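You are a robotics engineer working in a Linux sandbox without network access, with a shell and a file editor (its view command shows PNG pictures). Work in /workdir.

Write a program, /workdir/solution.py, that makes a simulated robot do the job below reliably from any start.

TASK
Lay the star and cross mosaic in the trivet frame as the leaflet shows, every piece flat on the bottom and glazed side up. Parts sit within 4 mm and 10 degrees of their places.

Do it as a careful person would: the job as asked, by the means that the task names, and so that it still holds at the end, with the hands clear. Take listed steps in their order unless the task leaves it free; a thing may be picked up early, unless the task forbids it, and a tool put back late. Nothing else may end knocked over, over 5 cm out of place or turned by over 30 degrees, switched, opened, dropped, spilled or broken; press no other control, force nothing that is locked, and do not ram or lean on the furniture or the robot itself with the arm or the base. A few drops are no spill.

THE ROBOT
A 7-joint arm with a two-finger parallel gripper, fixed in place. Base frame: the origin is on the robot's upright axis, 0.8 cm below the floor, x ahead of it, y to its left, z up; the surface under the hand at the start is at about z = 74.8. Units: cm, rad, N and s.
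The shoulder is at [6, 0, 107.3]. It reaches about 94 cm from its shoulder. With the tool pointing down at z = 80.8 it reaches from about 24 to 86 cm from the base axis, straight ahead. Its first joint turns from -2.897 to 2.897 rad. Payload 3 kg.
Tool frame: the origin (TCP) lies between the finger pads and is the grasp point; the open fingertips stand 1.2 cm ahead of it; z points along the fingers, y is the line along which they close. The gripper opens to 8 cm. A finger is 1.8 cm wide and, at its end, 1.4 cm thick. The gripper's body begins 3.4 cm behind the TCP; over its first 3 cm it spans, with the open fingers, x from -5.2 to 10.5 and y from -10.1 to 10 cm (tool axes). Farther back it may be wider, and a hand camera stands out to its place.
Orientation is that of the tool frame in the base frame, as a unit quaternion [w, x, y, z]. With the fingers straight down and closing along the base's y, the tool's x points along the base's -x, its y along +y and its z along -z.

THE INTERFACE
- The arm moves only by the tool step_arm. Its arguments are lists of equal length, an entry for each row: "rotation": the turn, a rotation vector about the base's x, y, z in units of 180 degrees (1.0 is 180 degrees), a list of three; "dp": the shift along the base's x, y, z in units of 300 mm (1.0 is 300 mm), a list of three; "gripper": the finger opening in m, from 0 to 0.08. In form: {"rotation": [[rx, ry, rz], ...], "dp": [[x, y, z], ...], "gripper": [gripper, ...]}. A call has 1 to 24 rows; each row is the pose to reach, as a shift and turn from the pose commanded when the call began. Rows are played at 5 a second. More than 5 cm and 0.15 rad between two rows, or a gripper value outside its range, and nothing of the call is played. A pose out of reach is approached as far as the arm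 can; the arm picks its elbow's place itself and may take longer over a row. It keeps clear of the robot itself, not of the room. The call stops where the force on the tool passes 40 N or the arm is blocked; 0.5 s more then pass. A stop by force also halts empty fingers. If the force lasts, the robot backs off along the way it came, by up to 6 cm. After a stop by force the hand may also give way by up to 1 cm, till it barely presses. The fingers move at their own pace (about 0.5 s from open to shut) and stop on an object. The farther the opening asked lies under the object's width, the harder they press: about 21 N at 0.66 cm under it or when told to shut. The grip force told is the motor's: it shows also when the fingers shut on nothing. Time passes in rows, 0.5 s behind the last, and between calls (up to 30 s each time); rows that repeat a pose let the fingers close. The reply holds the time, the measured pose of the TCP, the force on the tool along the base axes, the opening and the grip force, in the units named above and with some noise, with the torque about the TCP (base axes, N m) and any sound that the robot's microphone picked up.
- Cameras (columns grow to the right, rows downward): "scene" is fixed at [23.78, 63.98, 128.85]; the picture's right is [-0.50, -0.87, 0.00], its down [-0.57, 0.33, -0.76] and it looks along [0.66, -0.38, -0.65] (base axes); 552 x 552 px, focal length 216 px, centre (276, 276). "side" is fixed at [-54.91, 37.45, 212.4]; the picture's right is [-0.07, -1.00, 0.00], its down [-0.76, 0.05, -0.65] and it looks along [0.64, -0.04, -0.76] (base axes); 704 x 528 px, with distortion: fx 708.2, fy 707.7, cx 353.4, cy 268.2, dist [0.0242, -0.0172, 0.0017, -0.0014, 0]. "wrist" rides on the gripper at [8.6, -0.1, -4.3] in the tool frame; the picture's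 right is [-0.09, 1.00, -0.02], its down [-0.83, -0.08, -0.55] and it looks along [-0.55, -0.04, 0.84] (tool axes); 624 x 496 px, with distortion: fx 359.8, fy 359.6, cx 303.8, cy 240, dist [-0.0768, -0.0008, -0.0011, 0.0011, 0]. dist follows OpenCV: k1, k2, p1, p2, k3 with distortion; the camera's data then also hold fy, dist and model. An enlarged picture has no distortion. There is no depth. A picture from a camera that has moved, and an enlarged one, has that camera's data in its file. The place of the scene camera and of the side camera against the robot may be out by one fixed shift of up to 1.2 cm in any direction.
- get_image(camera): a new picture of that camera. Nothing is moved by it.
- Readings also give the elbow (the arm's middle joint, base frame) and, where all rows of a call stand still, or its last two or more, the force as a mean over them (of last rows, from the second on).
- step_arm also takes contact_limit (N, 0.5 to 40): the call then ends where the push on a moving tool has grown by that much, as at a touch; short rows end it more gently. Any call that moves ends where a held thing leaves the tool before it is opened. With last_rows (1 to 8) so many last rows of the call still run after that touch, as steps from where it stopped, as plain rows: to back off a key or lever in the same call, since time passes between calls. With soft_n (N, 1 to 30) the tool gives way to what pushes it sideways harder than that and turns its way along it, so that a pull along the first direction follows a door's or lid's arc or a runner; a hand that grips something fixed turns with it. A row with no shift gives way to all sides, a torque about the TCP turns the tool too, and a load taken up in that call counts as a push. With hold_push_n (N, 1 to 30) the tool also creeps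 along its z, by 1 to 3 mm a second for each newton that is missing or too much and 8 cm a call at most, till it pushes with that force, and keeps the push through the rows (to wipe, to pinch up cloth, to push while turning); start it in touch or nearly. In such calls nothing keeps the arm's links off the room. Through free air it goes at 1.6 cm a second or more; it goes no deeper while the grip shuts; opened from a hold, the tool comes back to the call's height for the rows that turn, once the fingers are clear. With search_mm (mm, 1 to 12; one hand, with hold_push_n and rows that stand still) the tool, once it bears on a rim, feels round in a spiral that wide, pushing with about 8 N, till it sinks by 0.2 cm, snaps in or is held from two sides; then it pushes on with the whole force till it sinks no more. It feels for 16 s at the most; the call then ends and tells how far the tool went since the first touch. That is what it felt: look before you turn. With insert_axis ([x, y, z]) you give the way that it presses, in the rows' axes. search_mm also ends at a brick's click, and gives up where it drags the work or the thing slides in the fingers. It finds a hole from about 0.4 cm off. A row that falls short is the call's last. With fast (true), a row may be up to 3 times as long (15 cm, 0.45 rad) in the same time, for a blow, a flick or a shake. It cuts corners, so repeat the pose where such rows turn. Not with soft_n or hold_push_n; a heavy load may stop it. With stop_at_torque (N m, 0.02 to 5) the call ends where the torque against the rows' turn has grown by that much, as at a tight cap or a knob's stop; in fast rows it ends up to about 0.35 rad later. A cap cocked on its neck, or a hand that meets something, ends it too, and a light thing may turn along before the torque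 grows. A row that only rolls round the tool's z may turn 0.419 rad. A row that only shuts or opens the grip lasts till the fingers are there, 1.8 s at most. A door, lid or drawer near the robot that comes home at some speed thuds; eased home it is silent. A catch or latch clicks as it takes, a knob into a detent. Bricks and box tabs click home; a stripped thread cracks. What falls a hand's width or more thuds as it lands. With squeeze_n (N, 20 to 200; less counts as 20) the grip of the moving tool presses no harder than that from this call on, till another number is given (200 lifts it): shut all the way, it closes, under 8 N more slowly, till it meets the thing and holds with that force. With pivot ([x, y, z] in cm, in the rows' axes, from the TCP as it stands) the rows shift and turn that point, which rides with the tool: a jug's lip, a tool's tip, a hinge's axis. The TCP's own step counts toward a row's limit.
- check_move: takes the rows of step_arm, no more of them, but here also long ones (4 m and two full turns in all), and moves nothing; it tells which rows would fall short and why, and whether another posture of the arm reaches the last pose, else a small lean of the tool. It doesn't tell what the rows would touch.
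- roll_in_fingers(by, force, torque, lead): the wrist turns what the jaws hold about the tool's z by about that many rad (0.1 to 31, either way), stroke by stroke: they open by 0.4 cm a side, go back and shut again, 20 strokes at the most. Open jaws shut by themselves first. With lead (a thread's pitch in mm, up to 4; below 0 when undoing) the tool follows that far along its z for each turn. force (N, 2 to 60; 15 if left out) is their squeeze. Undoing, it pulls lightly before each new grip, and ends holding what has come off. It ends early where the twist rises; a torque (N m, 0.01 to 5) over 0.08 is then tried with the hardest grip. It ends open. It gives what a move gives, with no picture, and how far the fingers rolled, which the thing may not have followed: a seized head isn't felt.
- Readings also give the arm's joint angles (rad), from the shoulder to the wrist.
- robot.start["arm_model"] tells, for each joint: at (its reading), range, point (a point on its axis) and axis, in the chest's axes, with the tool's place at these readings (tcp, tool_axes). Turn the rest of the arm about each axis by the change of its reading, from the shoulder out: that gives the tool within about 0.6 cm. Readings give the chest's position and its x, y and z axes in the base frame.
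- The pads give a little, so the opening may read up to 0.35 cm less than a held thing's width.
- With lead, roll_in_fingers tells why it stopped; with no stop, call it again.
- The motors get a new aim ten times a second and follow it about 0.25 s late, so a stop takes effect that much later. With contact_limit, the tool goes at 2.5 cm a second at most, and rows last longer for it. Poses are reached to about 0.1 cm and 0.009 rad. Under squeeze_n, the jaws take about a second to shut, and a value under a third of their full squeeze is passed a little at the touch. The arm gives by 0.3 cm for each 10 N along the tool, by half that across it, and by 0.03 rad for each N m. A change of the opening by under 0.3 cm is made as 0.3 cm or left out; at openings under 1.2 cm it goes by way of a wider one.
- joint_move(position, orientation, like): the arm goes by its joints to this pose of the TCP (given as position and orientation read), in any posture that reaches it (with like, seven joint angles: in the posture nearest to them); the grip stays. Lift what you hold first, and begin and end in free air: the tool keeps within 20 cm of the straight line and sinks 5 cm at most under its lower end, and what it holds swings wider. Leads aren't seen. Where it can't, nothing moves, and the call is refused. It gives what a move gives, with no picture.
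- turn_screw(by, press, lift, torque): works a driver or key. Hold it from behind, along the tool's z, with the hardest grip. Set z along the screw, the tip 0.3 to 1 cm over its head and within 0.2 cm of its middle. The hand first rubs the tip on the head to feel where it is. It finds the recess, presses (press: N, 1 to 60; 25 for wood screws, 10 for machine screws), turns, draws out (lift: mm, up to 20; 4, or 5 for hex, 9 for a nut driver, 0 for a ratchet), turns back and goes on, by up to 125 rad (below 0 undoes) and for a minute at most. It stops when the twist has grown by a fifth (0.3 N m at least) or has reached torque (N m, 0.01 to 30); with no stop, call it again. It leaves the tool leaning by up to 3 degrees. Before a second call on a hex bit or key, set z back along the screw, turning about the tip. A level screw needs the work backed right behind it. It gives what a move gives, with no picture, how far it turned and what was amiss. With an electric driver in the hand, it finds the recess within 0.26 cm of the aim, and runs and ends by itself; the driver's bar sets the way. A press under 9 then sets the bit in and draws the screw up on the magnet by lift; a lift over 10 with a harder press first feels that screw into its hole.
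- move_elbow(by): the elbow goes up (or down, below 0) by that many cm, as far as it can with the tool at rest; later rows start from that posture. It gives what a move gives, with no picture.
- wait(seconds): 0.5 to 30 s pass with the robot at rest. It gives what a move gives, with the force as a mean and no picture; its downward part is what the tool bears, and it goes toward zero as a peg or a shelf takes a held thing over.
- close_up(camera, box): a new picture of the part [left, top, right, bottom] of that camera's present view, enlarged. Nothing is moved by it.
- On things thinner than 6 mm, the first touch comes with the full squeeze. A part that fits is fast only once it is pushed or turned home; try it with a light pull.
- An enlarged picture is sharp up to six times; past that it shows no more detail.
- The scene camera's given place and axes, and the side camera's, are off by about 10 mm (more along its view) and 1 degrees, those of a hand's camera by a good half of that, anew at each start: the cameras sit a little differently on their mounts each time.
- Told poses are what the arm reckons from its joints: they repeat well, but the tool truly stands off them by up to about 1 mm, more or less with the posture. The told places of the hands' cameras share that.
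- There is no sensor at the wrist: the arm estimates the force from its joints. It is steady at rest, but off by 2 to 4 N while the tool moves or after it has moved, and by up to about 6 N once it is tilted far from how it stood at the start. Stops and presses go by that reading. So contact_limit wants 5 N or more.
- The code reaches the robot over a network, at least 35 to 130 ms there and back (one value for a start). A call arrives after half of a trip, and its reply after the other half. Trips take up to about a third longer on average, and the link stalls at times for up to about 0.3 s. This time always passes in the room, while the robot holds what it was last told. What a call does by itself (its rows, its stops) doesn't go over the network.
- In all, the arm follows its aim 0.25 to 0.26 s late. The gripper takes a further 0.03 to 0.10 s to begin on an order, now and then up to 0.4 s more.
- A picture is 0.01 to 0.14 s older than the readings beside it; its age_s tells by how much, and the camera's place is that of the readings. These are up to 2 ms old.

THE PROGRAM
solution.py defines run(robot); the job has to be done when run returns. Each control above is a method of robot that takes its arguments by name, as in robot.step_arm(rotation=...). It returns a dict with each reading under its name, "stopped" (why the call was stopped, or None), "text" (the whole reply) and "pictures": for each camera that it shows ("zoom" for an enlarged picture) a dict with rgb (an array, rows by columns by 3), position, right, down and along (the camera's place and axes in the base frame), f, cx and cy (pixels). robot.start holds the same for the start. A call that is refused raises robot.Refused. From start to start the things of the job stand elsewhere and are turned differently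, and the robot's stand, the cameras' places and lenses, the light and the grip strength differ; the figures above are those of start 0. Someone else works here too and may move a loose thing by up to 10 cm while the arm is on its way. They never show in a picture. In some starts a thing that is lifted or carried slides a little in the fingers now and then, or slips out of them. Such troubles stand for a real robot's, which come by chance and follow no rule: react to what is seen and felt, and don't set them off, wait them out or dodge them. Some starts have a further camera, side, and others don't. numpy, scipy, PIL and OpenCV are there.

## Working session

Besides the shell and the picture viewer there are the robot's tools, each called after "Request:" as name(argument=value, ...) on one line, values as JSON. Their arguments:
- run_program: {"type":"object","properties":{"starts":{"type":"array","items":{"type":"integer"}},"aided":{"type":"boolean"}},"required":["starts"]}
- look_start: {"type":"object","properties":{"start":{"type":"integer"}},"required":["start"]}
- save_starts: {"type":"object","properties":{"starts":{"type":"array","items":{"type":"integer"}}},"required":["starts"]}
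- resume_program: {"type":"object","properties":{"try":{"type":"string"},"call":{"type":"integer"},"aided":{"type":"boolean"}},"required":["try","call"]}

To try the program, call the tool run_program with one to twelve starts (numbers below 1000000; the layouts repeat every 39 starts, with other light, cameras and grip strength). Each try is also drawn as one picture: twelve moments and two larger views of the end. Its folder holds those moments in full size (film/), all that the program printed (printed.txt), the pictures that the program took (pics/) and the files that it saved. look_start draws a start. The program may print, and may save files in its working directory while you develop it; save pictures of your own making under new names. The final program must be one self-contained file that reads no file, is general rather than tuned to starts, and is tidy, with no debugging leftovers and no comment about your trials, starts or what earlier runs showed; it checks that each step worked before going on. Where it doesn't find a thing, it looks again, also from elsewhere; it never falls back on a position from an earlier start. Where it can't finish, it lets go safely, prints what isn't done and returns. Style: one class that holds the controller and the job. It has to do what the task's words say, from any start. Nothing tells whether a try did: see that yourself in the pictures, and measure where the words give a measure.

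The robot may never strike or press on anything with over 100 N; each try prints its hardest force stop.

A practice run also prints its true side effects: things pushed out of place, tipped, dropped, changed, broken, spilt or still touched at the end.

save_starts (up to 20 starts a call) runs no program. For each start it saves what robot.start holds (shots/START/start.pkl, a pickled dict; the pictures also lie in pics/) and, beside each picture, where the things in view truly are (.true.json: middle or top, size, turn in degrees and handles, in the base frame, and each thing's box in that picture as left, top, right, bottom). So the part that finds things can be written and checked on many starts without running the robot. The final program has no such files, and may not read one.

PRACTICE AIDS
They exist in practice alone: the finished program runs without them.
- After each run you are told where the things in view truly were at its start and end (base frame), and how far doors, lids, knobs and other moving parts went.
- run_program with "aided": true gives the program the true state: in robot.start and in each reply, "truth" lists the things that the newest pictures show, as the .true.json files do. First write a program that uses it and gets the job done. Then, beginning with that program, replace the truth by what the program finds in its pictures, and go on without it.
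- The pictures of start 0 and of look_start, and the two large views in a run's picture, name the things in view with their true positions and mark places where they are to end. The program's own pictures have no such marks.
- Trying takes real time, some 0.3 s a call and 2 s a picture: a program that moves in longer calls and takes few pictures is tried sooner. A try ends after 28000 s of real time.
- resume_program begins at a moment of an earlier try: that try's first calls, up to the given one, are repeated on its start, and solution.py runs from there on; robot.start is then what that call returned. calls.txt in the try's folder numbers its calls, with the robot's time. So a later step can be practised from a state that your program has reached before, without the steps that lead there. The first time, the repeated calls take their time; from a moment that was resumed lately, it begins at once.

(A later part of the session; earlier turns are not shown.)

```bash
cd /workdir && mkdir -p dev && cat > dev/sum.py <<'E'
import json,pickle,glob,numpy as np,os
s=pickle.load(open('shots/0/start.pkl','rb'))
for k,v in s.items():
    if k!='pictures': print(k,':',v)
for k,v in s['pictures'].items(): print(k,{a:(b if a!='rgb' else (b.shape,b.dtype)) for a,b in v.items()})
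for i in range(39):
    if not os.path.exists(f'shots/{i}'): continue
    s=pickle.load(open(f'shots/{i}/start.pkl','rb'))
    T=json.load(open(f'shots/{i}/pics/000_scene.true.json'))['things']
    print(i,s['position'],s['orientation'],list(s['pictures']),len(T))
    seen=set()
    for t in T:
        if t['name'] not in seen or t['tilt']!=0: print('    ',{k:v for k,v in t.items() if k!='box'})
        seen.add(t['name'])
E
python3 dev/sum.py
```

```text
stopped : None
text : time_s: 0.0
position: [49.6, 7.34, 102.42]
orientation: [0.0, 0.0, 1.0, 0.0]
force: [0.0, 0.0, 0.0]
wrist_torque: [0.0, 0.0, 0.0]
finger_gap: 8.01
grip_force: 0.0
joint angles: [0.136, -0.258, 0.03, 2.484, 0.01, 0.916, 0.161]
elbow: [5.9, 0.2, 140.0]
chest position: [0.01, 0.01, 107.29]
chest axes: [[1.0, -0.0002, 0.0], [0.0002, 1.0, 0.0], [0.0, 0.0, 1.0]]
time_s : 0.0
position : [49.6, 7.34, 102.42]
orientation : [0.0, 0.0, 1.0, 0.0]
force : [0.0, 0.0, 0.0]
wrist_torque : [0.0, 0.0, 0.0]
finger_gap : 8.01
grip_force : 0.0
joint angles : [0.136, -0.258, 0.03, 2.484, 0.01, 0.916, 0.161]
elbow : [5.9, 0.2, 140.0]
chest position : [0.01, 0.01, 107.29]
chest axes : [[1.0, -0.0002, 0.0], [0.0002, 1.0, 0.0], [0.0, 0.0, 1.0]]
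arm_model : {'at': [0.13648, -0.25779, 0.03002, 2.48308, 0.00977, 0.91665, 0.1597], 'range': [[-2.86234, 2.86234], [-1.72788, 1.72788], [-2.86234, 2.86234], [0.10472, 3.03687], [-2.86234, 2.86234], [-0.57596, 3.12414], [-3.64774, 2.07694]], 'point': [[6.0, 0.0, 0.0], [6.0, 0.0, 0.0], [-1.98, -1.1, 30.56], [5.88, 0.23, 32.66], [40.91, 5.95, 15.83], [40.91, 5.95, 15.83], [49.59, 7.35, 5.12]], 'axis': [[0.0, 0.0, 1.0], [-0.136, 0.9907, 0.0], [-0.2526, -0.0347, 0.967], [-0.1647, 0.9863, -0.0077], [0.7833, 0.1261, -0.6088], [-0.1589, 0.9873, 0.0], [-0.0003, 0.0, -1.0]], 'slides': [False, False, False, False, False, False, False], 'tcp': [49.59, 7.35, -4.88], 'tool_axes': [[-1.0, 0.0001, 0.0003], [0.0001, 1.0, 0.0], [-0.0003, 0.0, -1.0]]}
scene {'position': array([ 23.78,  63.98, 128.85]), 'right': array([-0.4976, -0.8674,  0.    ]), 'down': array([-0.5675,  0.3256, -0.7562]), 'along': array([ 0.656 , -0.3763, -0.6543]), 'f': 216.5, 'cx': 276.0, 'cy': 276.0, 'age_s': 0.088, 'rgb': ((552, 552, 3), dtype('uint8'))}
wrist {'position': array([ 41.02,   7.19, 106.67]), 'right': array([0.0905, 0.9958, 0.0136]), 'down': array([ 0.8324, -0.0832,  0.5479]), 'along': array([ 0.5467, -0.0383, -0.8365]), 'f': 359.8, 'cx': 303.8, 'cy': 240.0, 'fy': 359.6, 'dist': array([-0.0768, -0.0008, -0.0011,  0.0011,  0.    ]), 'model': 'radial', 'age_s': 0.093, 'rgb': ((496, 624, 3), dtype('uint8'))}
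side {'position': array([-54.91,  37.45, 212.4 ]), 'right': array([-0.0694, -0.9976,  0.    ]), 'down': array([-0.7624,  0.053 , -0.645 ]), 'along': array([ 0.6434, -0.0448, -0.7642]), 'f': 708.2, 'cx': 353.4, 'cy': 268.2, 'fy': 707.7, 'dist': array([ 0.0242, -0.0172,  0.0017, -0.0014,  0.    ]), 'model': 'radial', 'age_s': 0.089, 'rgb': ((528, 704, 3), dtype('uint8'))}
0 [49.6, 7.34, 102.42] [0.0, 0.0, 1.0, 0.0] ['scene', 'wrist', 'side'] 14
     {'name': 'trivet frame', 'centre': [57.5, 26.3, 75.6], 'size': [15.0, 21.9, 1.6], 'yaw': -29.0, 'tilt': 0, 'foot_top_z': [74.9, 76.4]}
     {'name': 'corner piece', 'centre': [35.5, 34.4, 75.4], 'size': [2.8, 2.8, 1.2], 'yaw': -23.0, 'tilt': 0, 'foot_top_z': [74.8, 76.0]}
     {'name': 'edge piece', 'centre': [46.5, 63.6, 75.4], 'size': [5.8, 2.9, 1.2], 'yaw': 100.0, 'tilt': 0, 'foot_top_z': [74.8, 76.0]}
     {'name': 'star piece', 'centre': [27.9, 42.4, 75.4], 'size': [6.0, 6.0, 1.2], 'yaw': 152.0, 'tilt': 0, 'foot_top_z': [74.8, 76.0]}
     {'name': 'cross piece', 'centre': [73.5, 18.3, 75.4], 'size': [6.0, 6.0, 1.2], 'yaw': -155.0, 'tilt': 0, 'foot_top_z': [74.8, 76.0]}
1 [15.58, 36.08, 103.76] [-0.001, 0.001, 1.0, -0.001] ['scene', 'wrist', 'side'] 16
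     {'name': 'trivet frame', 'centre': [71.5, 33.3, 75.7], 'size': [16.3, 23.7, 1.7], 'yaw': -24.0, 'tilt': 0, 'foot_top_z': [74.8, 76.5]}
     {'name': 'corner piece', 'centre': [49.3, 64.9, 75.5], 'size': [3.0, 3.0, 1.3], 'yaw': 103.0, 'tilt': 0, 'foot_top_z': [74.8, 76.1]}
     {'name': 'edge piece', 'centre': [56.0, 39.7, 75.5], 'size': [6.3, 3.1, 1.3], 'yaw': 96.0, 'tilt': 0, 'foot_top_z': [74.8, 76.1]}
     {'name': 'star piece', 'centre': [89.0, 11.9, 75.5], 'size': [6.5, 6.5, 1.3], 'yaw': -71.0, 'tilt': 0, 'foot_top_z': [74.8, 76.1]}
     {'name': 'cross piece', 'centre': [51.7, 25.2, 75.5], 'size': [6.5, 6.5, 1.3], 'yaw': -158.0, 'tilt': 0, 'foot_top_z': [74.8, 76.1]}
     {'name': 'number five tile', 'centre': [23.4, 56.8, 79.7], 'size': [5.1, 0.8, 8.2], 'yaw': -37.0, 'tilt': 0, 'foot_top_z': [75.6, 83.8]}
     {'name': 'sprig tile', 'centre': [17.5, 61.2, 79.7], 'size': [5.1, 0.8, 8.2], 'yaw': -37.0, 'tilt': 0, 'foot_top_z': [75.6, 83.8]}
2 [18.77, 47.03, 100.37] [0.0, 0.0, 1.0, 0.0] ['scene', 'wrist', 'side'] 14
     {'name': 'trivet frame', 'centre': [38.7, 51.0, 74.0], 'size': [14.5, 21.1, 1.5], 'yaw': -37.0, 'tilt': 0, 'foot_top_z': [73.3, 74.8]}
     {'name': 'corner piece', 'centre': [9.1, 73.0, 73.9], 'size': [2.7, 2.7, 1.1], 'yaw': -45.0, 'tilt': 0, 'foot_top_z': [73.3, 74.4]}
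     {'name': 'edge piece', 'centre': [68.6, 37.8, 73.9], 'size': [5.6, 2.8, 1.1], 'yaw': 146.0, 'tilt': 0, 'foot_top_z': [73.3, 74.4]}
     {'name': 'star piece', 'centre': [14.8, 54.0, 73.9], 'size': [5.8, 5.8, 1.1], 'yaw': -112.0, 'tilt': 0, 'foot_top_z': [73.3, 74.4]}
     {'name': 'cross piece', 'centre': [60.5, 27.2, 73.9], 'size': [5.8, 5.8, 1.1], 'yaw': 125.0, 'tilt': 0, 'foot_top_z': [73.3, 74.4]}
3 [42.93, 15.46, 101.47] [0.0, -0.001, 1.0, 0.0] ['scene', 'wrist', 'side'] 14
     {'name': 'trivet frame', 'centre': [70.3, 17.3, 74.4], 'size': [15.9, 23.1, 1.7], 'yaw': -54.0, 'tilt': 0, 'foot_top_z': [73.6, 75.2]}
     {'name': 'corner piece', 'centre': [57.9, 35.2, 74.2], 'size': [3.0, 3.0, 1.2], 'yaw': 92.0, 'tilt': 0, 'foot_top_z': [73.6, 74.8]}
     {'name': 'edge piece', 'centre': [43.1, 48.0, 74.2], 'size': [6.1, 3.1, 1.2], 'yaw': 98.0, 'tilt': 0, 'foot_top_z': [73.6, 74.8]}
     {'name': 'star piece', 'centre': [62.3, 46.1, 74.2], 'size': [6.3, 6.3, 1.2], 'yaw': 43.0, 'tilt': 0, 'foot_top_z': [73.6, 74.8]}
     {'name': 'cross piece', 'centre': [94.2, 3.7, 74.2], 'size': [6.3, 6.3, 1.2], 'yaw': -108.0, 'tilt': 0, 'foot_top_z': [73.6, 74.8]}
4 [39.61, 28.01, 101.15] [0.0, 0.001, 1.0, 0.0] ['scene', 'wrist', 'side'] 14
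     {'name': 'trivet frame', 'centre': [62.0, 28.8, 75.6], 'size': [15.4, 22.4, 1.6], 'yaw': -54.0, 'tilt': 0, 'foot_top_z': [74.8, 76.4]}
     {'name': 'corner piece', 'centre': [73.4, 13.6, 75.4], 'size': [2.9, 2.9, 1.2], 'yaw': -35.0, 'tilt': 0, 'foot_top_z': [74.8, 76.0]}
     {'name': 'edge piece', 'centre': [20.1, 46.9, 75.4], 'size': [5.9, 3.0, 1.2], 'yaw': 159.0, 'tilt': 0, 'foot_top_z': [74.8, 76.0]}
     {'name': 'star piece', 'centre': [44.1, 59.9, 75.4], 'size': [6.1, 6.1, 1.2], 'yaw': -5.0, 'tilt': 0, 'foot_top_z': [74.8, 76.0]}
     {'name': 'cross piece', 'centre': [53.6, 66.7, 75.4], 'size': [6.1, 6.1, 1.2], 'yaw': -124.0, 'tilt': 0, 'foot_top_z': [74.8, 76.0]}
5 [47.11, -11.47, 102.62] [0.0, -0.001, 1.0, 0.0] ['scene', 'wrist', 'side'] 14
     {'name': 'trivet frame', 'centre': [60.6, 27.4, 74.9], 'size': [16.3, 23.7, 1.7], 'yaw': -126.0, 'tilt': 0, 'foot_top_z': [74.1, 75.8]}
     {'name': 'corner piece', 'centre': [71.3, 5.6, 74.7], 'size': [3.0, 3.0, 1.3], 'yaw': -49.0, 'tilt': 0, 'foot_top_z': [74.1, 75.3]}
     {'name': 'edge piece', 'centre': [38.4, 53.8, 74.7], 'size': [6.3, 3.1, 1.3], 'yaw': 124.0, 'tilt': 0, 'foot_top_z': [74.1, 75.3]}
     {'name': 'star piece', 'centre': [36.6, 27.3, 74.7], 'size': [6.5, 6.5, 1.3], 'yaw': 84.0, 'tilt': 0, 'foot_top_z': [74.1, 75.3]}
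     {'name': 'cross piece', 'centre': [88.0, 8.2, 74.7], 'size': [6.5, 6.5, 1.3], 'yaw': 81.0, 'tilt': 0, 'foot_top_z': [74.1, 75.3]}
6 [16.97, 46.37, 107.66] [0.001, -0.001, 1.0, 0.0] ['scene', 'wrist', 'side'] 16
     {'name': 'trivet frame', 'centre': [50.4, 31.6, 75.3], 'size': [14.8, 21.5, 1.5], 'yaw': 148.0, 'tilt': 0, 'foot_top_z': [74.6, 76.1]}
     {'name': 'corner piece', 'centre': [41.1, 42.6, 75.2], 'size': [2.7, 2.7, 1.2], 'yaw': -58.0, 'tilt': 0, 'foot_top_z': [74.6, 75.7]}
     {'name': 'edge piece', 'centre': [48.3, 13.8, 75.2], 'size': [5.7, 2.8, 1.2], 'yaw': 146.0, 'tilt': 0, 'foot_top_z': [74.6, 75.7]}
     {'name': 'star piece', 'centre': [58.7, 19.8, 75.2], 'size': [5.9, 5.9, 1.2], 'yaw': -85.0, 'tilt': 0, 'foot_top_z': [74.6, 75.7]}
     {'name': 'cross piece', 'centre': [75.4, 26.2, 75.2], 'size': [5.9, 5.9, 1.2], 'yaw': 134.0, 'tilt': 0, 'foot_top_z': [74.6, 75.7]}
     {'name': 'number five tile', 'centre': [2.4, 55.9, 79.5], 'size': [5.3, 0.8, 8.4], 'yaw': -42.0, 'tilt': 0, 'foot_top_z': [75.3, 83.7]}
     {'name': 'sprig tile', 'centre': [-3.3, 60.9, 79.5], 'size': [5.3, 0.8, 8.4], 'yaw': -42.0, 'tilt': 0, 'foot_top_z': [75.3, 83.7]}
7 [53.81, -2.12, 101.66] [0.0, 0.001, 1.0, 0.0] ['scene', 'wrist', 'side'] 14
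     {'name': 'trivet frame', 'centre': [60.2, 33.2, 74.0], 'size': [15.8, 22.9, 1.6], 'yaw': -50.0, 'tilt': 0, 'foot_top_z': [73.2, 74.8]}
     {'name': 'corner piece', 'centre': [52.1, 58.7, 73.8], 'size': [2.9, 2.9, 1.2], 'yaw': 2.0, 'tilt': 0, 'foot_top_z': [73.2, 74.4]}
     {'name': 'edge piece', 'centre': [45.2, 66.6, 73.8], 'size': [6.1, 3.0, 1.2], 'yaw': 143.0, 'tilt': 0, 'foot_top_z': [73.2, 74.4]}
     {'name': 'star piece', 'centre': [25.5, 54.0, 73.8], 'size': [6.3, 6.3, 1.2], 'yaw': -67.0, 'tilt': 0, 'foot_top_z': [73.2, 74.4]}
     {'name': 'cross piece', 'centre': [68.9, 1.0, 73.8], 'size': [6.3, 6.3, 1.2], 'yaw': -144.0, 'tilt': 0, 'foot_top_z': [73.2, 74.4]}
8 [45.37, 17.3, 97.9] [0.0, -0.001, 1.0, 0.0] ['scene', 'wrist', 'side'] 15
     {'name': 'trivet frame', 'centre': [51.6, 24.0, 74.4], 'size': [14.5, 21.1, 1.5], 'yaw': -34.0, 'tilt': 0, 'foot_top_z': [73.7, 75.2]}
     {'name': 'corner piece', 'centre': [44.8, 11.3, 74.2], 'size': [2.7, 2.7, 1.1], 'yaw': 35.0, 'tilt': 0, 'foot_top_z': [73.7, 74.8]}
     {'name': 'edge piece', 'centre': [26.9, 36.2, 74.2], 'size': [5.6, 2.8, 1.1], 'yaw': 70.0, 'tilt': 0, 'foot_top_z': [73.7, 74.8]}
     {'name': 'star piece', 'centre': [22.8, 27.4, 74.2], 'size': [5.8, 5.8, 1.1], 'yaw': 134.0, 'tilt': 0, 'foot_top_z': [73.7, 74.8]}
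     {'name': 'cross piece', 'centre': [76.9, -4.2, 74.2], 'size': [5.8, 5.8, 1.1], 'yaw': -82.0, 'tilt': 0, 'foot_top_z': [73.7, 74.8]}
     {'name': 'leaflet', 'centre': [73.3, 48.8, 87.9], 'size': [45.2, 20.7, 28.5], 'yaw': -44.0, 'tilt': 0, 'foot_top_z': [73.7, 102.2]}
9 [6.96, 47.03, 102.66] [0.0, 0.0, 1.0, 0.0] ['scene', 'wrist', 'side'] 16
     {'name': 'trivet frame', 'centre': [50.6, 31.4, 74.2], 'size': [15.2, 22.1, 1.6], 'yaw': -28.0, 'tilt': 0, 'foot_top_z': [73.4, 75.0]}
     {'name': 'corner piece', 'centre': [45.8, 15.2, 74.0], 'size': [2.8, 2.8, 1.2], 'yaw': -119.0, 'tilt': 0, 'foot_top_z': [73.4, 74.6]}
     {'name': 'edge piece', 'centre': [39.8, 39.6, 74.0], 'size': [5.9, 2.9, 1.2], 'yaw': -38.0, 'tilt': 0, 'foot_top_z': [73.4, 74.6]}
     {'name': 'star piece', 'centre': [32.2, 32.4, 74.0], 'size': [6.0, 6.0, 1.2], 'yaw': -31.0, 'tilt': 0, 'foot_top_z': [73.4, 74.6]}
     {'name': 'cross piece', 'centre': [37.5, 52.9, 74.0], 'size': [6.0, 6.0, 1.2], 'yaw': -11.0, 'tilt': 0, 'foot_top_z': [73.4, 74.6]}
     {'name': 'number five tile', 'centre': [0.6, 60.3, 78.0], 'size': [4.8, 0.8, 7.8], 'yaw': -41.0, 'tilt': 0, 'foot_top_z': [74.1, 81.9]}
     {'name': 'sprig tile', 'centre': [-4.7, 64.9, 78.0], 'size': [4.8, 0.8, 7.8], 'yaw': -41.0, 'tilt': 0, 'foot_top_z': [74.1, 81.9]}
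10 [22.97, 49.8, 103.62] [0.0, 0.0, 1.0, 0.0] ['scene', 'wrist', 'side'] 16
     {'name': 'trivet frame', 'centre': [45.2, 34.4, 75.1], 'size': [14.8, 21.6, 1.5], 'yaw': -43.0, 'tilt': 0, 'foot_top_z': [74.3, 75.9]}
     {'name': 'corner piece', 'centre': [39.5, 19.3, 74.9], 'size': [2.8, 2.8, 1.2], 'yaw': -164.0, 'tilt': 0, 'foot_top_z': [74.3, 75.5]}
     {'name': 'edge piece', 'centre': [16.9, 49.5, 74.9], 'size': [5.7, 2.9, 1.2], 'yaw': 133.0, 'tilt': 0, 'foot_top_z': [74.3, 75.5]}
     {'name': 'star piece', 'centre': [7.1, 54.2, 74.9], 'size': [5.9, 5.9, 1.2], 'yaw': -54.0, 'tilt': 0, 'foot_top_z': [74.3, 75.5]}
     {'name': 'cross piece', 'centre': [61.5, 41.8, 74.9], 'size': [5.9, 5.9, 1.2], 'yaw': 120.0, 'tilt': 0, 'foot_top_z': [74.3, 75.5]}
     {'name': 'number five tile', 'centre': [-8.4, 65.9, 78.8], 'size': [4.8, 0.8, 7.6], 'yaw': -45.0, 'tilt': 0, 'foot_top_z': [75.0, 82.6]}
     {'name': 'thumb nut', 'centre': [1.0, 75.7, 75.0], 'size': [2.6, 2.6, 1.3], 'yaw': -95.0, 'tilt': 0, 'foot_top_z': [74.3, 75.6]}
11 [53.84, -1.1, 99.77] [0.001, 0.0, 1.0, 0.0] ['scene', 'wrist', 'side'] 14
     {'name': 'trivet frame', 'centre': [56.1, 30.4, 75.1], 'size': [16.1, 23.4, 1.7], 'yaw': -51.0, 'tilt': 0, 'foot_top_z': [74.3, 75.9]}
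     {'name': 'corner piece', 'centre': [40.6, 37.3, 74.9], 'size': [3.0, 3.0, 1.3], 'yaw': -165.0, 'tilt': 0, 'foot_top_z': [74.3, 75.5]}
     {'name': 'edge piece', 'centre': [33.5, 59.1, 74.9], 'size': [6.2, 3.1, 1.3], 'yaw': -19.0, 'tilt': 0, 'foot_top_z': [74.3, 75.5]}
     {'name': 'star piece', 'centre': [59.5, 3.2, 74.9], 'size': [6.4, 6.4, 1.3], 'yaw': -84.0, 'tilt': 0, 'foot_top_z': [74.3, 75.5]}
     {'name': 'cross piece', 'centre': [59.0, 49.1, 74.9], 'size': [6.4, 6.4, 1.3], 'yaw': 155.0, 'tilt': 0, 'foot_top_z': [74.3, 75.5]}
12 [-1.57, 53.0, 97.28] [-0.002, 0.001, 1.0, -0.001] ['scene', 'wrist', 'side'] 15
     {'name': 'trivet frame', 'centre': [32.2, 46.2, 74.1], 'size': [16.2, 23.5, 1.7], 'yaw': -67.0, 'tilt': 0, 'foot_top_z': [73.3, 75.0]}
     {'name': 'corner piece', 'centre': [24.4, 60.0, 73.9], 'size': [3.0, 3.0, 1.3], 'yaw': 93.0, 'tilt': 0, 'foot_top_z': [73.3, 74.6]}
     {'name': 'edge piece', 'centre': [9.8, 71.8, 73.9], 'size': [6.2, 3.1, 1.3], 'yaw': 54.0, 'tilt': 0, 'foot_top_z': [73.3, 74.6]}
     {'name': 'star piece', 'centre': [44.3, 9.6, 73.9], 'size': [6.4, 6.4, 1.3], 'yaw': 116.0, 'tilt': 0, 'foot_top_z': [73.3, 74.6]}
     {'name': 'cross piece', 'centre': [69.4, 36.7, 73.9], 'size': [6.4, 6.4, 1.3], 'yaw': 20.0, 'tilt': 0, 'foot_top_z': [73.3, 74.6]}
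     {'name': 'number five tile', 'centre': [-15.1, 84.7, 77.8], 'size': [4.8, 0.8, 7.6], 'yaw': -44.0, 'tilt': 0, 'foot_top_z': [74.0, 81.6]}
13 [21.5, 36.1, 99.16] [0.0, 0.0, 1.0, 0.0] ['scene', 'wrist', 'side'] 16
     {'name': 'trivet frame', 'centre': [49.1, 29.7, 75.0], 'size': [15.3, 22.2, 1.6], 'yaw': -32.0, 'tilt': 0, 'foot_top_z': [74.2, 75.8]}
     {'name': 'corner piece', 'centre': [64.0, 13.5, 74.8], 'size': [2.8, 2.8, 1.2], 'yaw': -140.0, 'tilt': 0, 'foot_top_z': [74.2, 75.4]}
     {'name': 'edge piece', 'centre': [44.0, 63.0, 74.8], 'size': [5.9, 2.9, 1.2], 'yaw': 76.0, 'tilt': 0, 'foot_top_z': [74.2, 75.4]}
     {'name': 'star piece', 'centre': [35.1, 42.8, 74.8], 'size': [6.1, 6.1, 1.2], 'yaw': 118.0, 'tilt': 0, 'foot_top_z': [74.2, 75.4]}
     {'name': 'cross piece', 'centre': [64.4, 20.9, 74.8], 'size': [6.1, 6.1, 1.2], 'yaw': 68.0, 'tilt': 0, 'foot_top_z': [74.2, 75.4]}
     {'name': 'number five tile', 'centre': [4.6, 61.0, 78.9], 'size': [4.9, 0.8, 7.9], 'yaw': -42.0, 'tilt': 0, 'foot_top_z': [74.9, 82.8]}
     {'name': 'sprig tile', 'centre': [-0.7, 65.8, 78.9], 'size': [4.9, 0.8, 7.9], 'yaw': -42.0, 'tilt': 0, 'foot_top_z': [74.9, 82.8]}
14 [36.14, 32.38, 102.91] [0.0, 0.0, 1.0, 0.0] ['scene', 'wrist', 'side'] 14
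     {'name': 'trivet frame', 'centre': [54.2, 26.2, 74.5], 'size': [15.9, 23.1, 1.7], 'yaw': -35.0, 'tilt': 0, 'foot_top_z': [73.6, 75.3]}
< truncated lines 126-177 >
...1], 'size': [5.9, 5.9, 1.2], 'yaw': 169.0, 'tilt': 0, 'foot_top_z': [73.6, 74.7]}
     {'name': 'number five tile', 'centre': [13.3, 58.8, 78.6], 'size': [5.3, 0.9, 8.5], 'yaw': -50.0, 'tilt': 0, 'foot_top_z': [74.3, 82.9]}
     {'name': 'sprig tile', 'centre': [8.4, 64.7, 78.6], 'size': [5.3, 0.9, 8.5], 'yaw': -50.0, 'tilt': 0, 'foot_top_z': [74.3, 82.9]}
22 [31.88, 45.4, 103.76] [0.0, 0.0, 1.0, 0.0] ['scene', 'wrist', 'side'] 14
     {'name': 'trivet frame', 'centre': [46.5, 35.4, 73.9], 'size': [14.4, 21.0, 1.5], 'yaw': -40.0, 'tilt': 0, 'foot_top_z': [73.2, 74.7]}
     {'name': 'corner piece', 'centre': [65.3, 44.3, 73.8], 'size': [2.7, 2.7, 1.1], 'yaw': -96.0, 'tilt': 0, 'foot_top_z': [73.2, 74.3]}
     {'name': 'edge piece', 'centre': [8.9, 64.9, 73.8], 'size': [5.5, 2.8, 1.1], 'yaw': 70.0, 'tilt': 0, 'foot_top_z': [73.2, 74.3]}
     {'name': 'star piece', 'centre': [59.3, 25.0, 73.8], 'size': [5.7, 5.7, 1.1], 'yaw': 135.0, 'tilt': 0, 'foot_top_z': [73.2, 74.3]}
     {'name': 'cross piece', 'centre': [48.7, 22.5, 73.8], 'size': [5.7, 5.7, 1.1], 'yaw': 163.0, 'tilt': 0, 'foot_top_z': [73.2, 74.3]}
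23 [52.98, 3.56, 105.39] [0.001, 0.0, 1.0, 0.0] ['scene', 'wrist', 'side'] 14
     {'name': 'trivet frame', 'centre': [63.3, 33.2, 75.7], 'size': [14.8, 21.5, 1.5], 'yaw': -147.0, 'tilt': 0, 'foot_top_z': [74.9, 76.5]}
     {'name': 'corner piece', 'centre': [39.2, 38.3, 75.5], 'size': [2.7, 2.7, 1.1], 'yaw': 24.0, 'tilt': 0, 'foot_top_z': [75.0, 76.1]}
     {'name': 'edge piece', 'centre': [32.7, 26.0, 75.5], 'size': [5.7, 2.8, 1.1], 'yaw': 139.0, 'tilt': 0, 'foot_top_z': [74.9, 76.1]}
     {'name': 'star piece', 'centre': [71.1, 11.2, 75.5], 'size': [5.9, 5.9, 1.1], 'yaw': -43.0, 'tilt': 0, 'foot_top_z': [75.0, 76.1]}
     {'name': 'cross piece', 'centre': [48.7, 14.1, 75.5], 'size': [5.9, 5.9, 1.1], 'yaw': -145.0, 'tilt': 0, 'foot_top_z': [75.0, 76.1]}
24 [24.62, 45.11, 106.01] [0.0, 0.0, 1.0, 0.0] ['scene', 'wrist', 'side'] 16
     {'name': 'trivet frame', 'centre': [53.2, 34.4, 74.1], 'size': [16.3, 23.7, 1.7], 'yaw': 151.0, 'tilt': 0, 'foot_top_z': [73.2, 74.9]}
     {'name': 'corner piece', 'centre': [80.9, 24.4, 73.8], 'size': [3.0, 3.0, 1.3], 'yaw': 60.0, 'tilt': 0, 'foot_top_z': [73.2, 74.5]}
     {'name': 'edge piece', 'centre': [40.7, 46.0, 73.8], 'size': [6.3, 3.1, 1.3], 'yaw': -42.0, 'tilt': 0, 'foot_top_z': [73.2, 74.5]}
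     {'name': 'star piece', 'centre': [28.6, 50.8, 73.8], 'size': [6.5, 6.5, 1.3], 'yaw': -85.0, 'tilt': 0, 'foot_top_z': [73.2, 74.5]}
     {'name': 'cross piece', 'centre': [44.2, 15.1, 73.8], 'size': [6.5, 6.5, 1.3], 'yaw': -147.0, 'tilt': 0, 'foot_top_z': [73.2, 74.5]}
     {'name': 'number five tile', 'centre': [5.6, 58.5, 78.2], 'size': [5.3, 0.8, 8.5], 'yaw': -30.0, 'tilt': 0, 'foot_top_z': [74.0, 82.4]}
     {'name': 'sprig tile', 'centre': [-0.9, 62.3, 78.2], 'size': [5.3, 0.8, 8.5], 'yaw': -30.0, 'tilt': 0, 'foot_top_z': [74.0, 82.4]}
25 [41.52, 25.04, 104.65] [-0.001, 0.004, 1.0, 0.0] ['scene', 'wrist', 'side'] 15
     {'name': 'trivet frame', 'centre': [59.2, 11.3, 74.8], 'size': [14.7, 21.4, 1.5], 'yaw': -33.0, 'tilt': 0, 'foot_top_z': [74.1, 75.6]}
     {'name': 'corner piece', 'centre': [50.4, -4.8, 74.6], 'size': [2.7, 2.7, 1.1], 'yaw': -54.0, 'tilt': 0, 'foot_top_z': [74.1, 75.2]}
     {'name': 'edge piece', 'centre': [77.9, 9.9, 74.6], 'size': [5.6, 2.8, 1.1], 'yaw': 20.0, 'tilt': 0, 'foot_top_z': [74.1, 75.2]}
     {'name': 'star piece', 'centre': [49.1, 25.3, 74.6], 'size': [5.8, 5.8, 1.1], 'yaw': 102.0, 'tilt': 0, 'foot_top_z': [74.1, 75.2]}
     {'name': 'cross piece', 'centre': [66.3, -11.2, 74.6], 'size': [5.8, 5.8, 1.1], 'yaw': -103.0, 'tilt': 0, 'foot_top_z': [74.1, 75.2]}
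     {'name': 'number five tile', 'centre': [13.5, 45.2, 78.7], 'size': [4.9, 0.8, 7.9], 'yaw': -52.0, 'tilt': 0, 'foot_top_z': [74.7, 82.6]}
26 [53.1, -0.2, 98.06] [0.0, 0.0, 1.0, 0.0] ['scene', 'wrist', 'side'] 14
     {'name': 'trivet frame', 'centre': [65.9, 15.9, 74.6], 'size': [14.5, 21.0, 1.5], 'yaw': -65.0, 'tilt': 0, 'foot_top_z': [73.9, 75.4]}
     {'name': 'corner piece', 'centre': [62.1, 49.5, 74.4], 'size': [2.7, 2.7, 1.1], 'yaw': 144.0, 'tilt': 0, 'foot_top_z': [73.9, 75.0]}
     {'name': 'edge piece', 'centre': [43.5, 13.9, 74.4], 'size': [5.6, 2.8, 1.1], 'yaw': 148.0, 'tilt': 0, 'foot_top_z': [73.9, 75.0]}
     {'name': 'star piece', 'centre': [89.0, 11.7, 74.4], 'size': [5.7, 5.7, 1.1], 'yaw': -36.0, 'tilt': 0, 'foot_top_z': [73.9, 75.0]}
     {'name': 'cross piece', 'centre': [36.8, 29.1, 74.4], 'size': [5.7, 5.7, 1.1], 'yaw': -49.0, 'tilt': 0, 'foot_top_z': [73.9, 75.0]}
27 [49.69, -18.78, 100.19] [-0.001, 0.001, 1.0, 0.0] ['scene', 'wrist', 'side'] 14
     {'name': 'trivet frame', 'centre': [61.8, 13.8, 75.6], 'size': [15.2, 22.2, 1.6], 'yaw': -56.0, 'tilt': 0, 'foot_top_z': [74.8, 76.4]}
     {'name': 'corner piece', 'centre': [56.3, -6.4, 75.4], 'size': [2.8, 2.8, 1.2], 'yaw': 157.0, 'tilt': 0, 'foot_top_z': [74.8, 76.0]}
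     {'name': 'edge piece', 'centre': [29.5, 30.5, 75.4], 'size': [5.9, 2.9, 1.2], 'yaw': -158.0, 'tilt': 0, 'foot_top_z': [74.8, 76.0]}
     {'name': 'star piece', 'centre': [68.6, 0.4, 75.4], 'size': [6.1, 6.1, 1.2], 'yaw': -40.0, 'tilt': 0, 'foot_top_z': [74.8, 76.0]}
     {'name': 'cross piece', 'centre': [45.4, 27.2, 75.4], 'size': [6.1, 6.1, 1.2], 'yaw': 146.0, 'tilt': 0, 'foot_top_z': [74.8, 76.0]}
28 [26.76, 48.51, 100.84] [0.001, 0.0, 1.0, 0.0] ['scene', 'wrist', 'side'] 16
     {'name': 'trivet frame', 'centre': [59.5, 14.1, 75.5], 'size': [16.2, 23.6, 1.7], 'yaw': -55.0, 'tilt': 0, 'foot_top_z': [74.7, 76.4]}
     {'name': 'corner piece', 'centre': [57.6, 42.2, 75.3], 'size': [3.0, 3.0, 1.3], 'yaw': 171.0, 'tilt': 0, 'foot_top_z': [74.7, 75.9]}
     {'name': 'edge piece', 'centre': [44.7, 23.0, 75.3], 'size': [6.2, 3.1, 1.3], 'yaw': 51.0, 'tilt': 0, 'foot_top_z': [74.7, 75.9]}
     {'name': 'star piece', 'centre': [36.2, 14.6, 75.3], 'size': [6.4, 6.4, 1.3], 'yaw': 42.0, 'tilt': 0, 'foot_top_z': [74.7, 75.9]}
     {'name': 'cross piece', 'centre': [39.2, 45.7, 75.3], 'size': [6.4, 6.4, 1.3], 'yaw': -168.0, 'tilt': 0, 'foot_top_z': [74.7, 75.9]}
     {'name': 'number five tile', 'centre': [15.8, 42.4, 79.1], 'size': [4.7, 0.7, 7.5], 'yaw': -65.0, 'tilt': 0, 'foot_top_z': [75.3, 82.8]}
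     {'name': 'sprig tile', 'centre': [13.0, 48.5, 79.1], 'size': [4.7, 0.7, 7.5], 'yaw': -65.0, 'tilt': 0, 'foot_top_z': [75.3, 82.8]}
29 [40.13, 39.04, 102.16] [0.0, 0.0, 1.0, 0.0] ['scene', 'wrist', 'side'] 14
     {'name': 'trivet frame', 'centre': [40.6, 56.5, 75.8], 'size': [16.6, 24.2, 1.7], 'yaw': -47.0, 'tilt': 0, 'foot_top_z': [74.9, 76.6]}
     {'name': 'corner piece', 'centre': [15.8, 62.5, 75.6], 'size': [3.1, 3.1, 1.3], 'yaw': 179.0, 'tilt': 0, 'foot_top_z': [74.9, 76.2]}
     {'name': 'edge piece', 'centre': [29.3, 75.1, 75.6], 'size': [6.4, 3.2, 1.3], 'yaw': 116.0, 'tilt': 0, 'foot_top_z': [74.9, 76.2]}
     {'name': 'star piece', 'centre': [2.1, 72.0, 75.6], 'size': [6.6, 6.6, 1.3], 'yaw': 151.0, 'tilt': 0, 'foot_top_z': [74.9, 76.2]}
     {'name': 'cross piece', 'centre': [12.7, 70.7, 75.6], 'size': [6.6, 6.6, 1.3], 'yaw': 176.0, 'tilt': 0, 'foot_top_z': [74.9, 76.2]}
30 [18.44, 43.63, 100.06] [-0.001, 0.001, 1.0, -0.001] ['scene', 'wrist', 'side'] 16
     {'name': 'trivet frame', 'centre': [59.6, 14.3, 74.2], 'size': [14.7, 21.3, 1.5], 'yaw': -63.0, 'tilt': 0, 'foot_top_z': [73.5, 75.0]}
     {'name': 'corner piece', 'centre': [80.1, 7.3, 74.0], 'size': [2.7, 2.7, 1.1], 'yaw': -8.0, 'tilt': 0, 'foot_top_z': [73.5, 74.6]}
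     {'name': 'edge piece', 'centre': [40.2, 41.5, 74.0], 'size': [5.6, 2.8, 1.1], 'yaw': -2.0, 'tilt': 0, 'foot_top_z': [73.5, 74.6]}
     {'name': 'star piece', 'centre': [41.5, 23.4, 74.0], 'size': [5.8, 5.8, 1.1], 'yaw': 158.0, 'tilt': 0, 'foot_top_z': [73.5, 74.6]}
     {'name': 'cross piece', 'centre': [70.8, -17.5, 74.0], 'size': [5.8, 5.8, 1.1], 'yaw': 109.0, 'tilt': 0, 'foot_top_z': [73.5, 74.6]}
     {'name': 'number five tile', 'centre': [20.4, 51.7, 78.5], 'size': [5.3, 0.8, 8.5], 'yaw': -35.0, 'tilt': 0, 'foot_top_z': [74.2, 82.7]}
     {'name': 'sprig tile', 'centre': [14.2, 56.1, 78.5], 'size': [5.3, 0.8, 8.5], 'yaw': -35.0, 'tilt': 0, 'foot_top_z': [74.2, 82.7]}
31 [43.45, -9.27, 109.37] [0.0, 0.0, 1.0, 0.0] ['scene', 'wrist', 'side'] 14
     {'name': 'trivet frame', 'centre': [52.5, -24.9, 75.6], 'size': [14.2, 20.7, 1.5], 'yaw': -86.0, 'tilt': 0, 'foot_top_z': [74.9, 76.3]}
     {'name': 'corner piece', 'centre': [38.9, -19.0, 75.4], 'size': [2.6, 2.6, 1.1], 'yaw': -63.0, 'tilt': 0, 'foot_top_z': [74.9, 76.0]}
     {'name': 'edge piece', 'centre': [37.0, -4.4, 75.4], 'size': [5.5, 2.7, 1.1], 'yaw': -137.0, 'tilt': 0, 'foot_top_z': [74.9, 76.0]}
     {'name': 'star piece', 'centre': [68.9, -39.4, 75.4], 'size': [5.7, 5.7, 1.1], 'yaw': -177.0, 'tilt': 0, 'foot_top_z': [74.9, 76.0]}
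     {'name': 'cross piece', 'centre': [54.2, -40.3, 75.4], 'size': [5.7, 5.7, 1.1], 'yaw': -85.0, 'tilt': 0, 'foot_top_z': [74.9, 76.0]}
32 [48.21, 5.68, 101.95] [0.001, 0.001, 1.0, 0.0] ['scene', 'wrist', 'side'] 14
     {'name': 'trivet frame', 'centre': [62.5, 22.4, 74.8], 'size': [15.7, 22.8, 1.6], 'yaw': -43.0, 'tilt': 0, 'foot_top_z': [74.0, 75.6]}
     {'name': 'corner piece', 'centre': [77.6, -3.3, 74.6], 'size': [2.9, 2.9, 1.2], 'yaw': 15.0, 'tilt': 0, 'foot_top_z': [74.0, 75.2]}
     {'name': 'edge piece', 'centre': [75.7, 2.6, 74.6], 'size': [6.0, 3.0, 1.2], 'yaw': -24.0, 'tilt': 0, 'foot_top_z': [74.0, 75.2]}
     {'name': 'star piece', 'centre': [57.0, 41.1, 74.6], 'size': [6.2, 6.2, 1.2], 'yaw': 28.0, 'tilt': 0, 'foot_top_z': [74.0, 75.2]}
     {'name': 'cross piece', 'centre': [31.2, 36.6, 74.6], 'size': [6.2, 6.2, 1.2], 'yaw': 92.0, 'tilt': 0, 'foot_top_z': [74.0, 75.2]}
33 [40.87, 4.62, 104.84] [0.0, -0.001, 1.0, 0.0] ['scene', 'wrist', 'side'] 14
     {'name': 'trivet frame', 'centre': [61.2, 18.4, 75.5], 'size': [15.6, 22.7, 1.6], 'yaw': -32.0, 'tilt': 0, 'foot_top_z': [74.7, 76.3]}
     {'name': 'corner piece', 'centre': [54.2, 53.0, 75.3], 'size': [2.9, 2.9, 1.2], 'yaw': -13.0, 'tilt': 0, 'foot_top_z': [74.7, 75.9]}
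     {'name': 'edge piece', 'centre': [79.7, -2.9, 75.3], 'size': [6.0, 3.0, 1.2], 'yaw': -159.0, 'tilt': 0, 'foot_top_z': [74.7, 75.9]}
     {'name': 'star piece', 'centre': [46.3, 10.4, 75.3], 'size': [6.2, 6.2, 1.2], 'yaw': -48.0, 'tilt': 0, 'foot_top_z': [74.7, 75.9]}
     {'name': 'cross piece', 'centre': [35.8, 19.6, 75.3], 'size': [6.2, 6.2, 1.2], 'yaw': 162.0, 'tilt': 0, 'foot_top_z': [74.7, 75.9]}
34 [39.43, -10.78, 102.66] [0.0, 0.001, 1.0, 0.0] ['scene', 'wrist', 'side'] 14
     {'name': 'trivet frame', 'centre': [59.1, 24.9, 74.0], 'size': [15.4, 22.5, 1.6], 'yaw': -56.0, 'tilt': 0, 'foot_top_z': [73.2, 74.8]}
     {'name': 'corner piece', 'centre': [77.7, 29.2, 73.8], 'size': [2.9, 2.9, 1.2], 'yaw': 115.0, 'tilt': 0, 'foot_top_z': [73.2, 74.4]}
     {'name': 'edge piece', 'centre': [31.4, 43.9, 73.8], 'size': [5.9, 3.0, 1.2], 'yaw': -159.0, 'tilt': 0, 'foot_top_z': [73.2, 74.4]}
     {'name': 'star piece', 'centre': [90.9, 14.1, 73.8], 'size': [6.1, 6.1, 1.2], 'yaw': 69.0, 'tilt': 0, 'foot_top_z': [73.2, 74.4]}
     {'name': 'cross piece', 'centre': [43.5, 29.7, 73.8], 'size': [6.1, 6.1, 1.2], 'yaw': 14.0, 'tilt': 0, 'foot_top_z': [73.2, 74.4]}
35 [39.85, 33.68, 107.41] [0.0, 0.0, 1.0, 0.0] ['scene', 'wrist', 'side'] 14
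     {'name': 'trivet frame', 'centre': [51.8, 23.6, 74.3], 'size': [15.0, 21.9, 1.6], 'yaw': -42.0, 'tilt': 0, 'foot_top_z': [73.5, 75.0]}
     {'name': 'corner piece', 'centre': [24.2, 35.3, 74.1], 'size': [2.8, 2.8, 1.2], 'yaw': -12.0, 'tilt': 0, 'foot_top_z': [73.5, 74.7]}
     {'name': 'edge piece', 'centre': [80.8, 13.7, 74.1], 'size': [5.8, 2.9, 1.2], 'yaw': -113.0, 'tilt': 0, 'foot_top_z': [73.5, 74.7]}
     {'name': 'star piece', 'centre': [33.7, 28.0, 74.1], 'size': [6.0, 6.0, 1.2], 'yaw': 86.0, 'tilt': 0, 'foot_top_z': [73.5, 74.7]}
     {'name': 'cross piece', 'centre': [59.4, -11.3, 74.1], 'size': [6.0, 6.0, 1.2], 'yaw': 148.0, 'tilt': 0, 'foot_top_z': [73.5, 74.7]}
36 [55.5, 6.16, 103.03] [-0.001, 0.0, 1.0, 0.0] ['scene', 'wrist', 'side'] 14
     {'name': 'trivet frame', 'centre': [64.2, 32.5, 74.7], 'size': [15.6, 22.6, 1.6], 'yaw': 69.0, 'tilt': 0, 'foot_top_z': [73.9, 75.5]}
     {'name': 'corner piece', 'centre': [38.1, 47.0, 74.5], 'size': [2.9, 2.9, 1.2], 'yaw': 66.0, 'tilt': 0, 'foot_top_z': [73.9, 75.1]}
     {'name': 'edge piece', 'centre': [29.9, 39.6, 74.5], 'size': [6.0, 3.0, 1.2], 'yaw': 125.0, 'tilt': 0, 'foot_top_z': [73.9, 75.1]}
     {'name': 'star piece', 'centre': [43.9, 55.0, 74.5], 'size': [6.2, 6.2, 1.2], 'yaw': -144.0, 'tilt': 0, 'foot_top_z': [73.9, 75.1]}
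     {'name': 'cross piece', 'centre': [55.3, 15.6, 74.5], 'size': [6.2, 6.2, 1.2], 'yaw': 12.0, 'tilt': 0, 'foot_top_z': [73.9, 75.1]}
37 [21.47, 43.51, 98.44] [0.0, 0.0, 1.0, 0.0] ['scene', 'wrist', 'side'] 16
     {'name': 'trivet frame', 'centre': [52.1, 24.3, 74.5], 'size': [16.7, 24.2, 1.7], 'yaw': -38.0, 'tilt': 0, 'foot_top_z': [73.7, 75.4]}
     {'name': 'corner piece', 'centre': [13.8, 44.9, 74.3], 'size': [3.1, 3.1, 1.3], 'yaw': 162.0, 'tilt': 0, 'foot_top_z': [73.7, 75.0]}
     {'name': 'edge piece', 'centre': [47.8, 45.0, 74.3], 'size': [6.4, 3.2, 1.3], 'yaw': 69.0, 'tilt': 0, 'foot_top_z': [73.7, 75.0]}
     {'name': 'star piece', 'centre': [83.8, 12.2, 74.3], 'size': [6.6, 6.6, 1.3], 'yaw': -170.0, 'tilt': 0, 'foot_top_z': [73.7, 75.0]}
     {'name': 'cross piece', 'centre': [76.0, 20.9, 74.3], 'size': [6.6, 6.6, 1.3], 'yaw': -129.0, 'tilt': 0, 'foot_top_z': [73.7, 75.0]}
     {'name': 'number five tile', 'centre': [4.8, 47.5, 78.3], 'size': [5.0, 0.8, 7.9], 'yaw': -38.0, 'tilt': 0, 'foot_top_z': [74.4, 82.3]}
     {'name': 'sprig tile', 'centre': [-0.8, 51.9, 78.3], 'size': [5.0, 0.8, 7.9], 'yaw': -38.0, 'tilt': 0, 'foot_top_z': [74.4, 82.3]}
38 [39.97, 39.12, 100.35] [0.0, -0.001, 1.0, -0.001] ['scene', 'wrist', 'side'] 16
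     {'name': 'trivet frame', 'centre': [65.7, 23.6, 75.7], 'size': [14.7, 21.4, 1.5], 'yaw': -33.0, 'tilt': 0, 'foot_top_z': [74.9, 76.5]}
     {'name': 'corner piece', 'centre': [59.4, 41.6, 75.5], 'size': [2.7, 2.7, 1.1], 'yaw': 51.0, 'tilt': 0, 'foot_top_z': [74.9, 76.1]}
     {'name': 'edge piece', 'centre': [40.2, 43.3, 75.5], 'size': [5.6, 2.8, 1.1], 'yaw': 131.0, 'tilt': 0, 'foot_top_z': [74.9, 76.1]}
     {'name': 'star piece', 'centre': [63.9, 48.6, 75.5], 'size': [5.8, 5.8, 1.1], 'yaw': -148.0, 'tilt': 0, 'foot_top_z': [74.9, 76.1]}
     {'name': 'cross piece', 'centre': [49.4, 57.3, 75.5], 'size': [5.8, 5.8, 1.1], 'yaw': 43.0, 'tilt': 0, 'foot_top_z': [74.9, 76.1]}
     {'name': 'number five tile', 'centre': [18.9, 55.4, 79.5], 'size': [4.8, 0.8, 7.7], 'yaw': -66.0, 'tilt': 0, 'foot_top_z': [75.6, 83.3]}
     {'name': 'sprig tile', 'centre': [16.1, 61.8, 79.5], 'size': [4.8, 0.8, 7.7], 'yaw': -66.0, 'tilt': 0, 'foot_top_z': [75.6, 83.3]}
```

```bash
cd /workdir && cat > dev/sum2.py <<'E'
import json,pickle,glob,numpy as np,os,cv2
for i in range(39):
    s=pickle.load(open(f'shots/{i}/start.pkl','rb'))
    T=json.load(open(f'shots/{i}/pics/000_scene.true.json'))['things']
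    P=[t for t in T if 'piece' in t['name']]
    F=T[0]
    r=[np.hypot(t['centre'][0]-6,t['centre'][1]) for t in P]
    a=[np.degrees(np.arctan2(t['centre'][1],t['centre'][0]-6)) for t in P]
    C=np.array([t['centre'][:2] for t in P]); D=np.linalg.norm(C[:,None]-C[None],axis=2)+np.eye(len(C))*99
    print(i,len(P),'fr r %.0f yaw %.0f'%(np.hypot(F['centre'][0]-6,F['centre'][1]),F['yaw']),'r %.0f..%.0f'%(min(r),max(r)),'a %.0f..%.0f'%(min(a),max(a)),'mind %.1f'%D.min(),'dmaxF %.0f'%np.linalg.norm(C-F['centre'][:2],axis=1).max(),'tilts',set(t['tilt'] for t in P), 'z',P[0]['foot_top_z'], s['pictures']['scene']['position'], round(s['pictures']['scene']['f']), round(s['pictures']['wrist']['f']), s['chest position'][2])
for cam in ['scene','wrist','side']:
  for b in range(0,39,12):
    ims=[cv2.resize(cv2.imread(f'shots/{i}/pics/000_{cam}.png'),(500,500 if cam=='scene' else 390)) for i in range(b,min(b+12,39))]
    while len(ims)<12: ims.append(ims[0]*0)
    cv2.imwrite(f'dev/m_{cam}_{b}.jpg',np.vstack([np.hstack(ims[k*4:k*4+4]) for k in range(3)]),[1,92])
E
python3 dev/sum2.py
```

```text
0 13 fr r 58 yaw -29 r 45..77 a -6..63 mind 6.1 dmaxF 39 tilts {0} z [74.8, 76.0] [ 23.78  63.98 128.85] 216 360 107.29
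1 13 fr r 73 yaw -24 r 46..84 a -0..59 mind 7.6 dmaxF 40 tilts {0} z [74.8, 76.1] [ 40.42 -62.57 145.58] 255 262 107.29
2 13 fr r 61 yaw -37 r 45..79 a 27..92 mind 6.9 dmaxF 37 tilts {0} z [73.3, 74.4] [ 39.28 -48.48 142.9 ] 209 322 107.29
3 13 fr r 67 yaw -54 r 43..88 a -7..54 mind 8.6 dmaxF 43 tilts {0} z [73.6, 74.8] [  6.63 -48.18 144.24] 239 263 107.31
4 13 fr r 63 yaw -54 r 49..82 a 5..73 mind 6.2 dmaxF 50 tilts {0} z [74.8, 76.0] [ 22.43 -62.88 144.94] 210 296 107.29
5 13 fr r 61 yaw -126 r 41..82 a 5..66 mind 8.8 dmaxF 39 tilts {0} z [74.1, 75.3] [ 23.04  63.33 128.08] 227 290 107.29
6 13 fr r 54 yaw 148 r 40..74 a 3..76 mind 7.5 dmaxF 37 tilts {0} z [74.6, 75.7] [ 39.89 -62.59 129.1 ] 252 302 107.3
7 13 fr r 64 yaw -50 r 47..88 a 1..74 mind 6.9 dmaxF 43 tilts {0} z [73.2, 74.4] [ 22.16 -62.45 144.11] 234 276 107.29
8 13 fr r 52 yaw -34 r 32..74 a -3..80 mind 6.1 dmaxF 43 tilts {0} z [73.7, 74.8] [ 23.05 -47.9  144.05] 286 299 107.31
9 13 fr r 55 yaw -28 r 42..79 a 10..75 mind 8.0 dmaxF 45 tilts {0} z [73.4, 74.6] [ 40.09 -47.97 143.41] 255 325 107.29
10 13 fr r 52 yaw -43 r 37..77 a 5..89 mind 7.8 dmaxF 43 tilts {0} z [74.3, 75.5] [ 40.39 -62.48 129.17] 275 272 107.3
11 13 fr r 59 yaw -51 r 43..83 a -7..65 mind 7.7 dmaxF 41 tilts {0} z [74.3, 75.5] [  6.39 -47.94 129.04] 261 266 107.31
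12 13 fr r 53 yaw -67 r 37..81 a 14..87 mind 4.6 dmaxF 39 tilts {0} z [73.3, 74.6] [ 39.46 -62.61 127.99] 257 290 107.31
13 13 fr r 52 yaw -32 r 36..74 a 13..74 mind 6.6 dmaxF 41 tilts {0} z [74.2, 75.4] [ 39.58 -63.13 144.09] 255 304 107.3
14 13 fr r 55 yaw -35 r 39..75 a -5..73 mind 7.8 dmaxF 43 tilts {0} z [73.6, 74.9] [ 40.63 -47.77 144.06] 236 319 107.31
15 13 fr r 66 yaw -32 r 45..81 a 2..59 mind 6.2 dmaxF 34 tilts {0} z [74.2, 75.5] [  6.81  48.94 128.37] 270 327 107.33
16 13 fr r 55 yaw -25 r 40..76 a -8..64 mind 7.6 dmaxF 38 tilts {0} z [74.9, 76.0] [ 39.86 -47.78 129.06] 214 288 107.29
17 13 fr r 62 yaw -37 r 43..84 a 10..70 mind 6.1 dmaxF 34 tilts {0} z [73.3, 74.5] [ 39.93  63.72 126.67] 222 315 107.29
18 13 fr r 65 yaw -55 r 47..87 a 6..61 mind 9.2 dmaxF 38 tilts {0} z [74.4, 75.6] [  6.36 -47.95 145.05] 284 283 107.29
19 13 fr r 62 yaw -53 r 42..85 a -11..63 mind 8.0 dmaxF 48 tilts {0} z [73.4, 74.7] [ 39.92 -62.88 143.56] 208 268 107.31
20 13 fr r 68 yaw 115 r 47..83 a 6..81 mind 7.8 dmaxF 46 tilts {0} z [73.9, 75.1] [ 39.8  -62.54 128.58] 251 271 107.3
21 13 fr r 55 yaw -64 r 43..74 a -5..72 mind 6.9 dmaxF 41 tilts {0} z [73.6, 74.7] [ 40.08 -63.12 143.36] 255 280 107.3
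22 13 fr r 54 yaw -40 r 40..81 a 11..87 mind 8.1 dmaxF 48 tilts {0} z [73.2, 74.3] [ 40.5  -47.84 127.36] 257 319 107.29
23 13 fr r 66 yaw -147 r 37..74 a 2..73 mind 6.7 dmaxF 47 tilts {0} z [75.0, 76.1] [ 40.27 -47.55 129.58] 283 340 107.31
24 13 fr r 58 yaw 151 r 40..82 a 3..70 mind 6.3 dmaxF 35 tilts {0} z [73.2, 74.5] [ 40.04  63.74 142.68] 231 324 107.3
25 13 fr r 54 yaw -33 r 37..81 a -23..60 mind 6.0 dmaxF 42 tilts {0} z [74.1, 75.2] [ 22.29 -62.64 144.49] 222 320 107.31
26 13 fr r 62 yaw -65 r 40..84 a -11..46 mind 9.0 dmaxF 34 tilts {0} z [73.9, 75.0] [  6.81 -63.24 128.6 ] 246 304 107.3
27 13 fr r 57 yaw -56 r 35..77 a -17..58 mind 8.0 dmaxF 41 tilts {0} z [74.8, 76.0] [  5.86  62.98 128.98] 210 318 107.31
28 13 fr r 55 yaw -55 r 34..83 a -8..54 mind 4.1 dmaxF 38 tilts {0} z [74.7, 75.9] [ 40.1   48.96 144.04] 275 326 107.3
29 13 fr r 66 yaw -47 r 43..79 a 29..93 mind 5.2 dmaxF 42 tilts {0} z [74.9, 76.2] [ 22.66  64.69 144.21] 224 346 107.31
30 13 fr r 55 yaw -63 r 34..80 a -15..51 mind 7.2 dmaxF 36 tilts {0} z [73.5, 74.6] [ 40.37 -47.91 143.53] 252 277 107.31
31 13 fr r 53 yaw -86 r 31..77 a -54..11 mind 5.0 dmaxF 36 tilts {0} z [74.9, 76.0] [ 23.09 -63.33 128.73] 235 283 107.29
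32 13 fr r 61 yaw -43 r 35..86 a -15..60 mind 6.2 dmaxF 42 tilts {0} z [74.0, 75.2] [ 40.23  48.66 127.47] 185 301 107.3
33 13 fr r 58 yaw -32 r 36..80 a -13..48 mind 10.8 dmaxF 38 tilts {0} z [74.7, 75.9] [  6.37 -63.58 144.63] 264 330 107.29
34 13 fr r 59 yaw -56 r 38..86 a -2..60 mind 9.9 dmaxF 40 tilts {0} z [73.2, 74.4] [ 23.4   63.72 127.03] 232 295 107.31
35 13 fr r 52 yaw -42 r 32..77 a -12..63 mind 7.0 dmaxF 36 tilts {0} z [73.5, 74.7] [  6.83  49.33 127.37] 227 293 107.29
36 13 fr r 67 yaw 69 r 46..86 a 2..64 mind 7.0 dmaxF 42 tilts {0} z [73.9, 75.1] [  6.34 -62.79 144.87] 270 286 107.3
37 13 fr r 52 yaw -38 r 31..79 a 0..80 mind 8.3 dmaxF 43 tilts {0} z [73.7, 75.0] [ 40.34 -62.53 128.5 ] 233 343 107.3
38 13 fr r 64 yaw -33 r 46..84 a -4..56 mind 8.2 dmaxF 37 tilts {0} z [74.9, 76.1] [ 40.02 -63.11 144.75] 278 281 107.28
```

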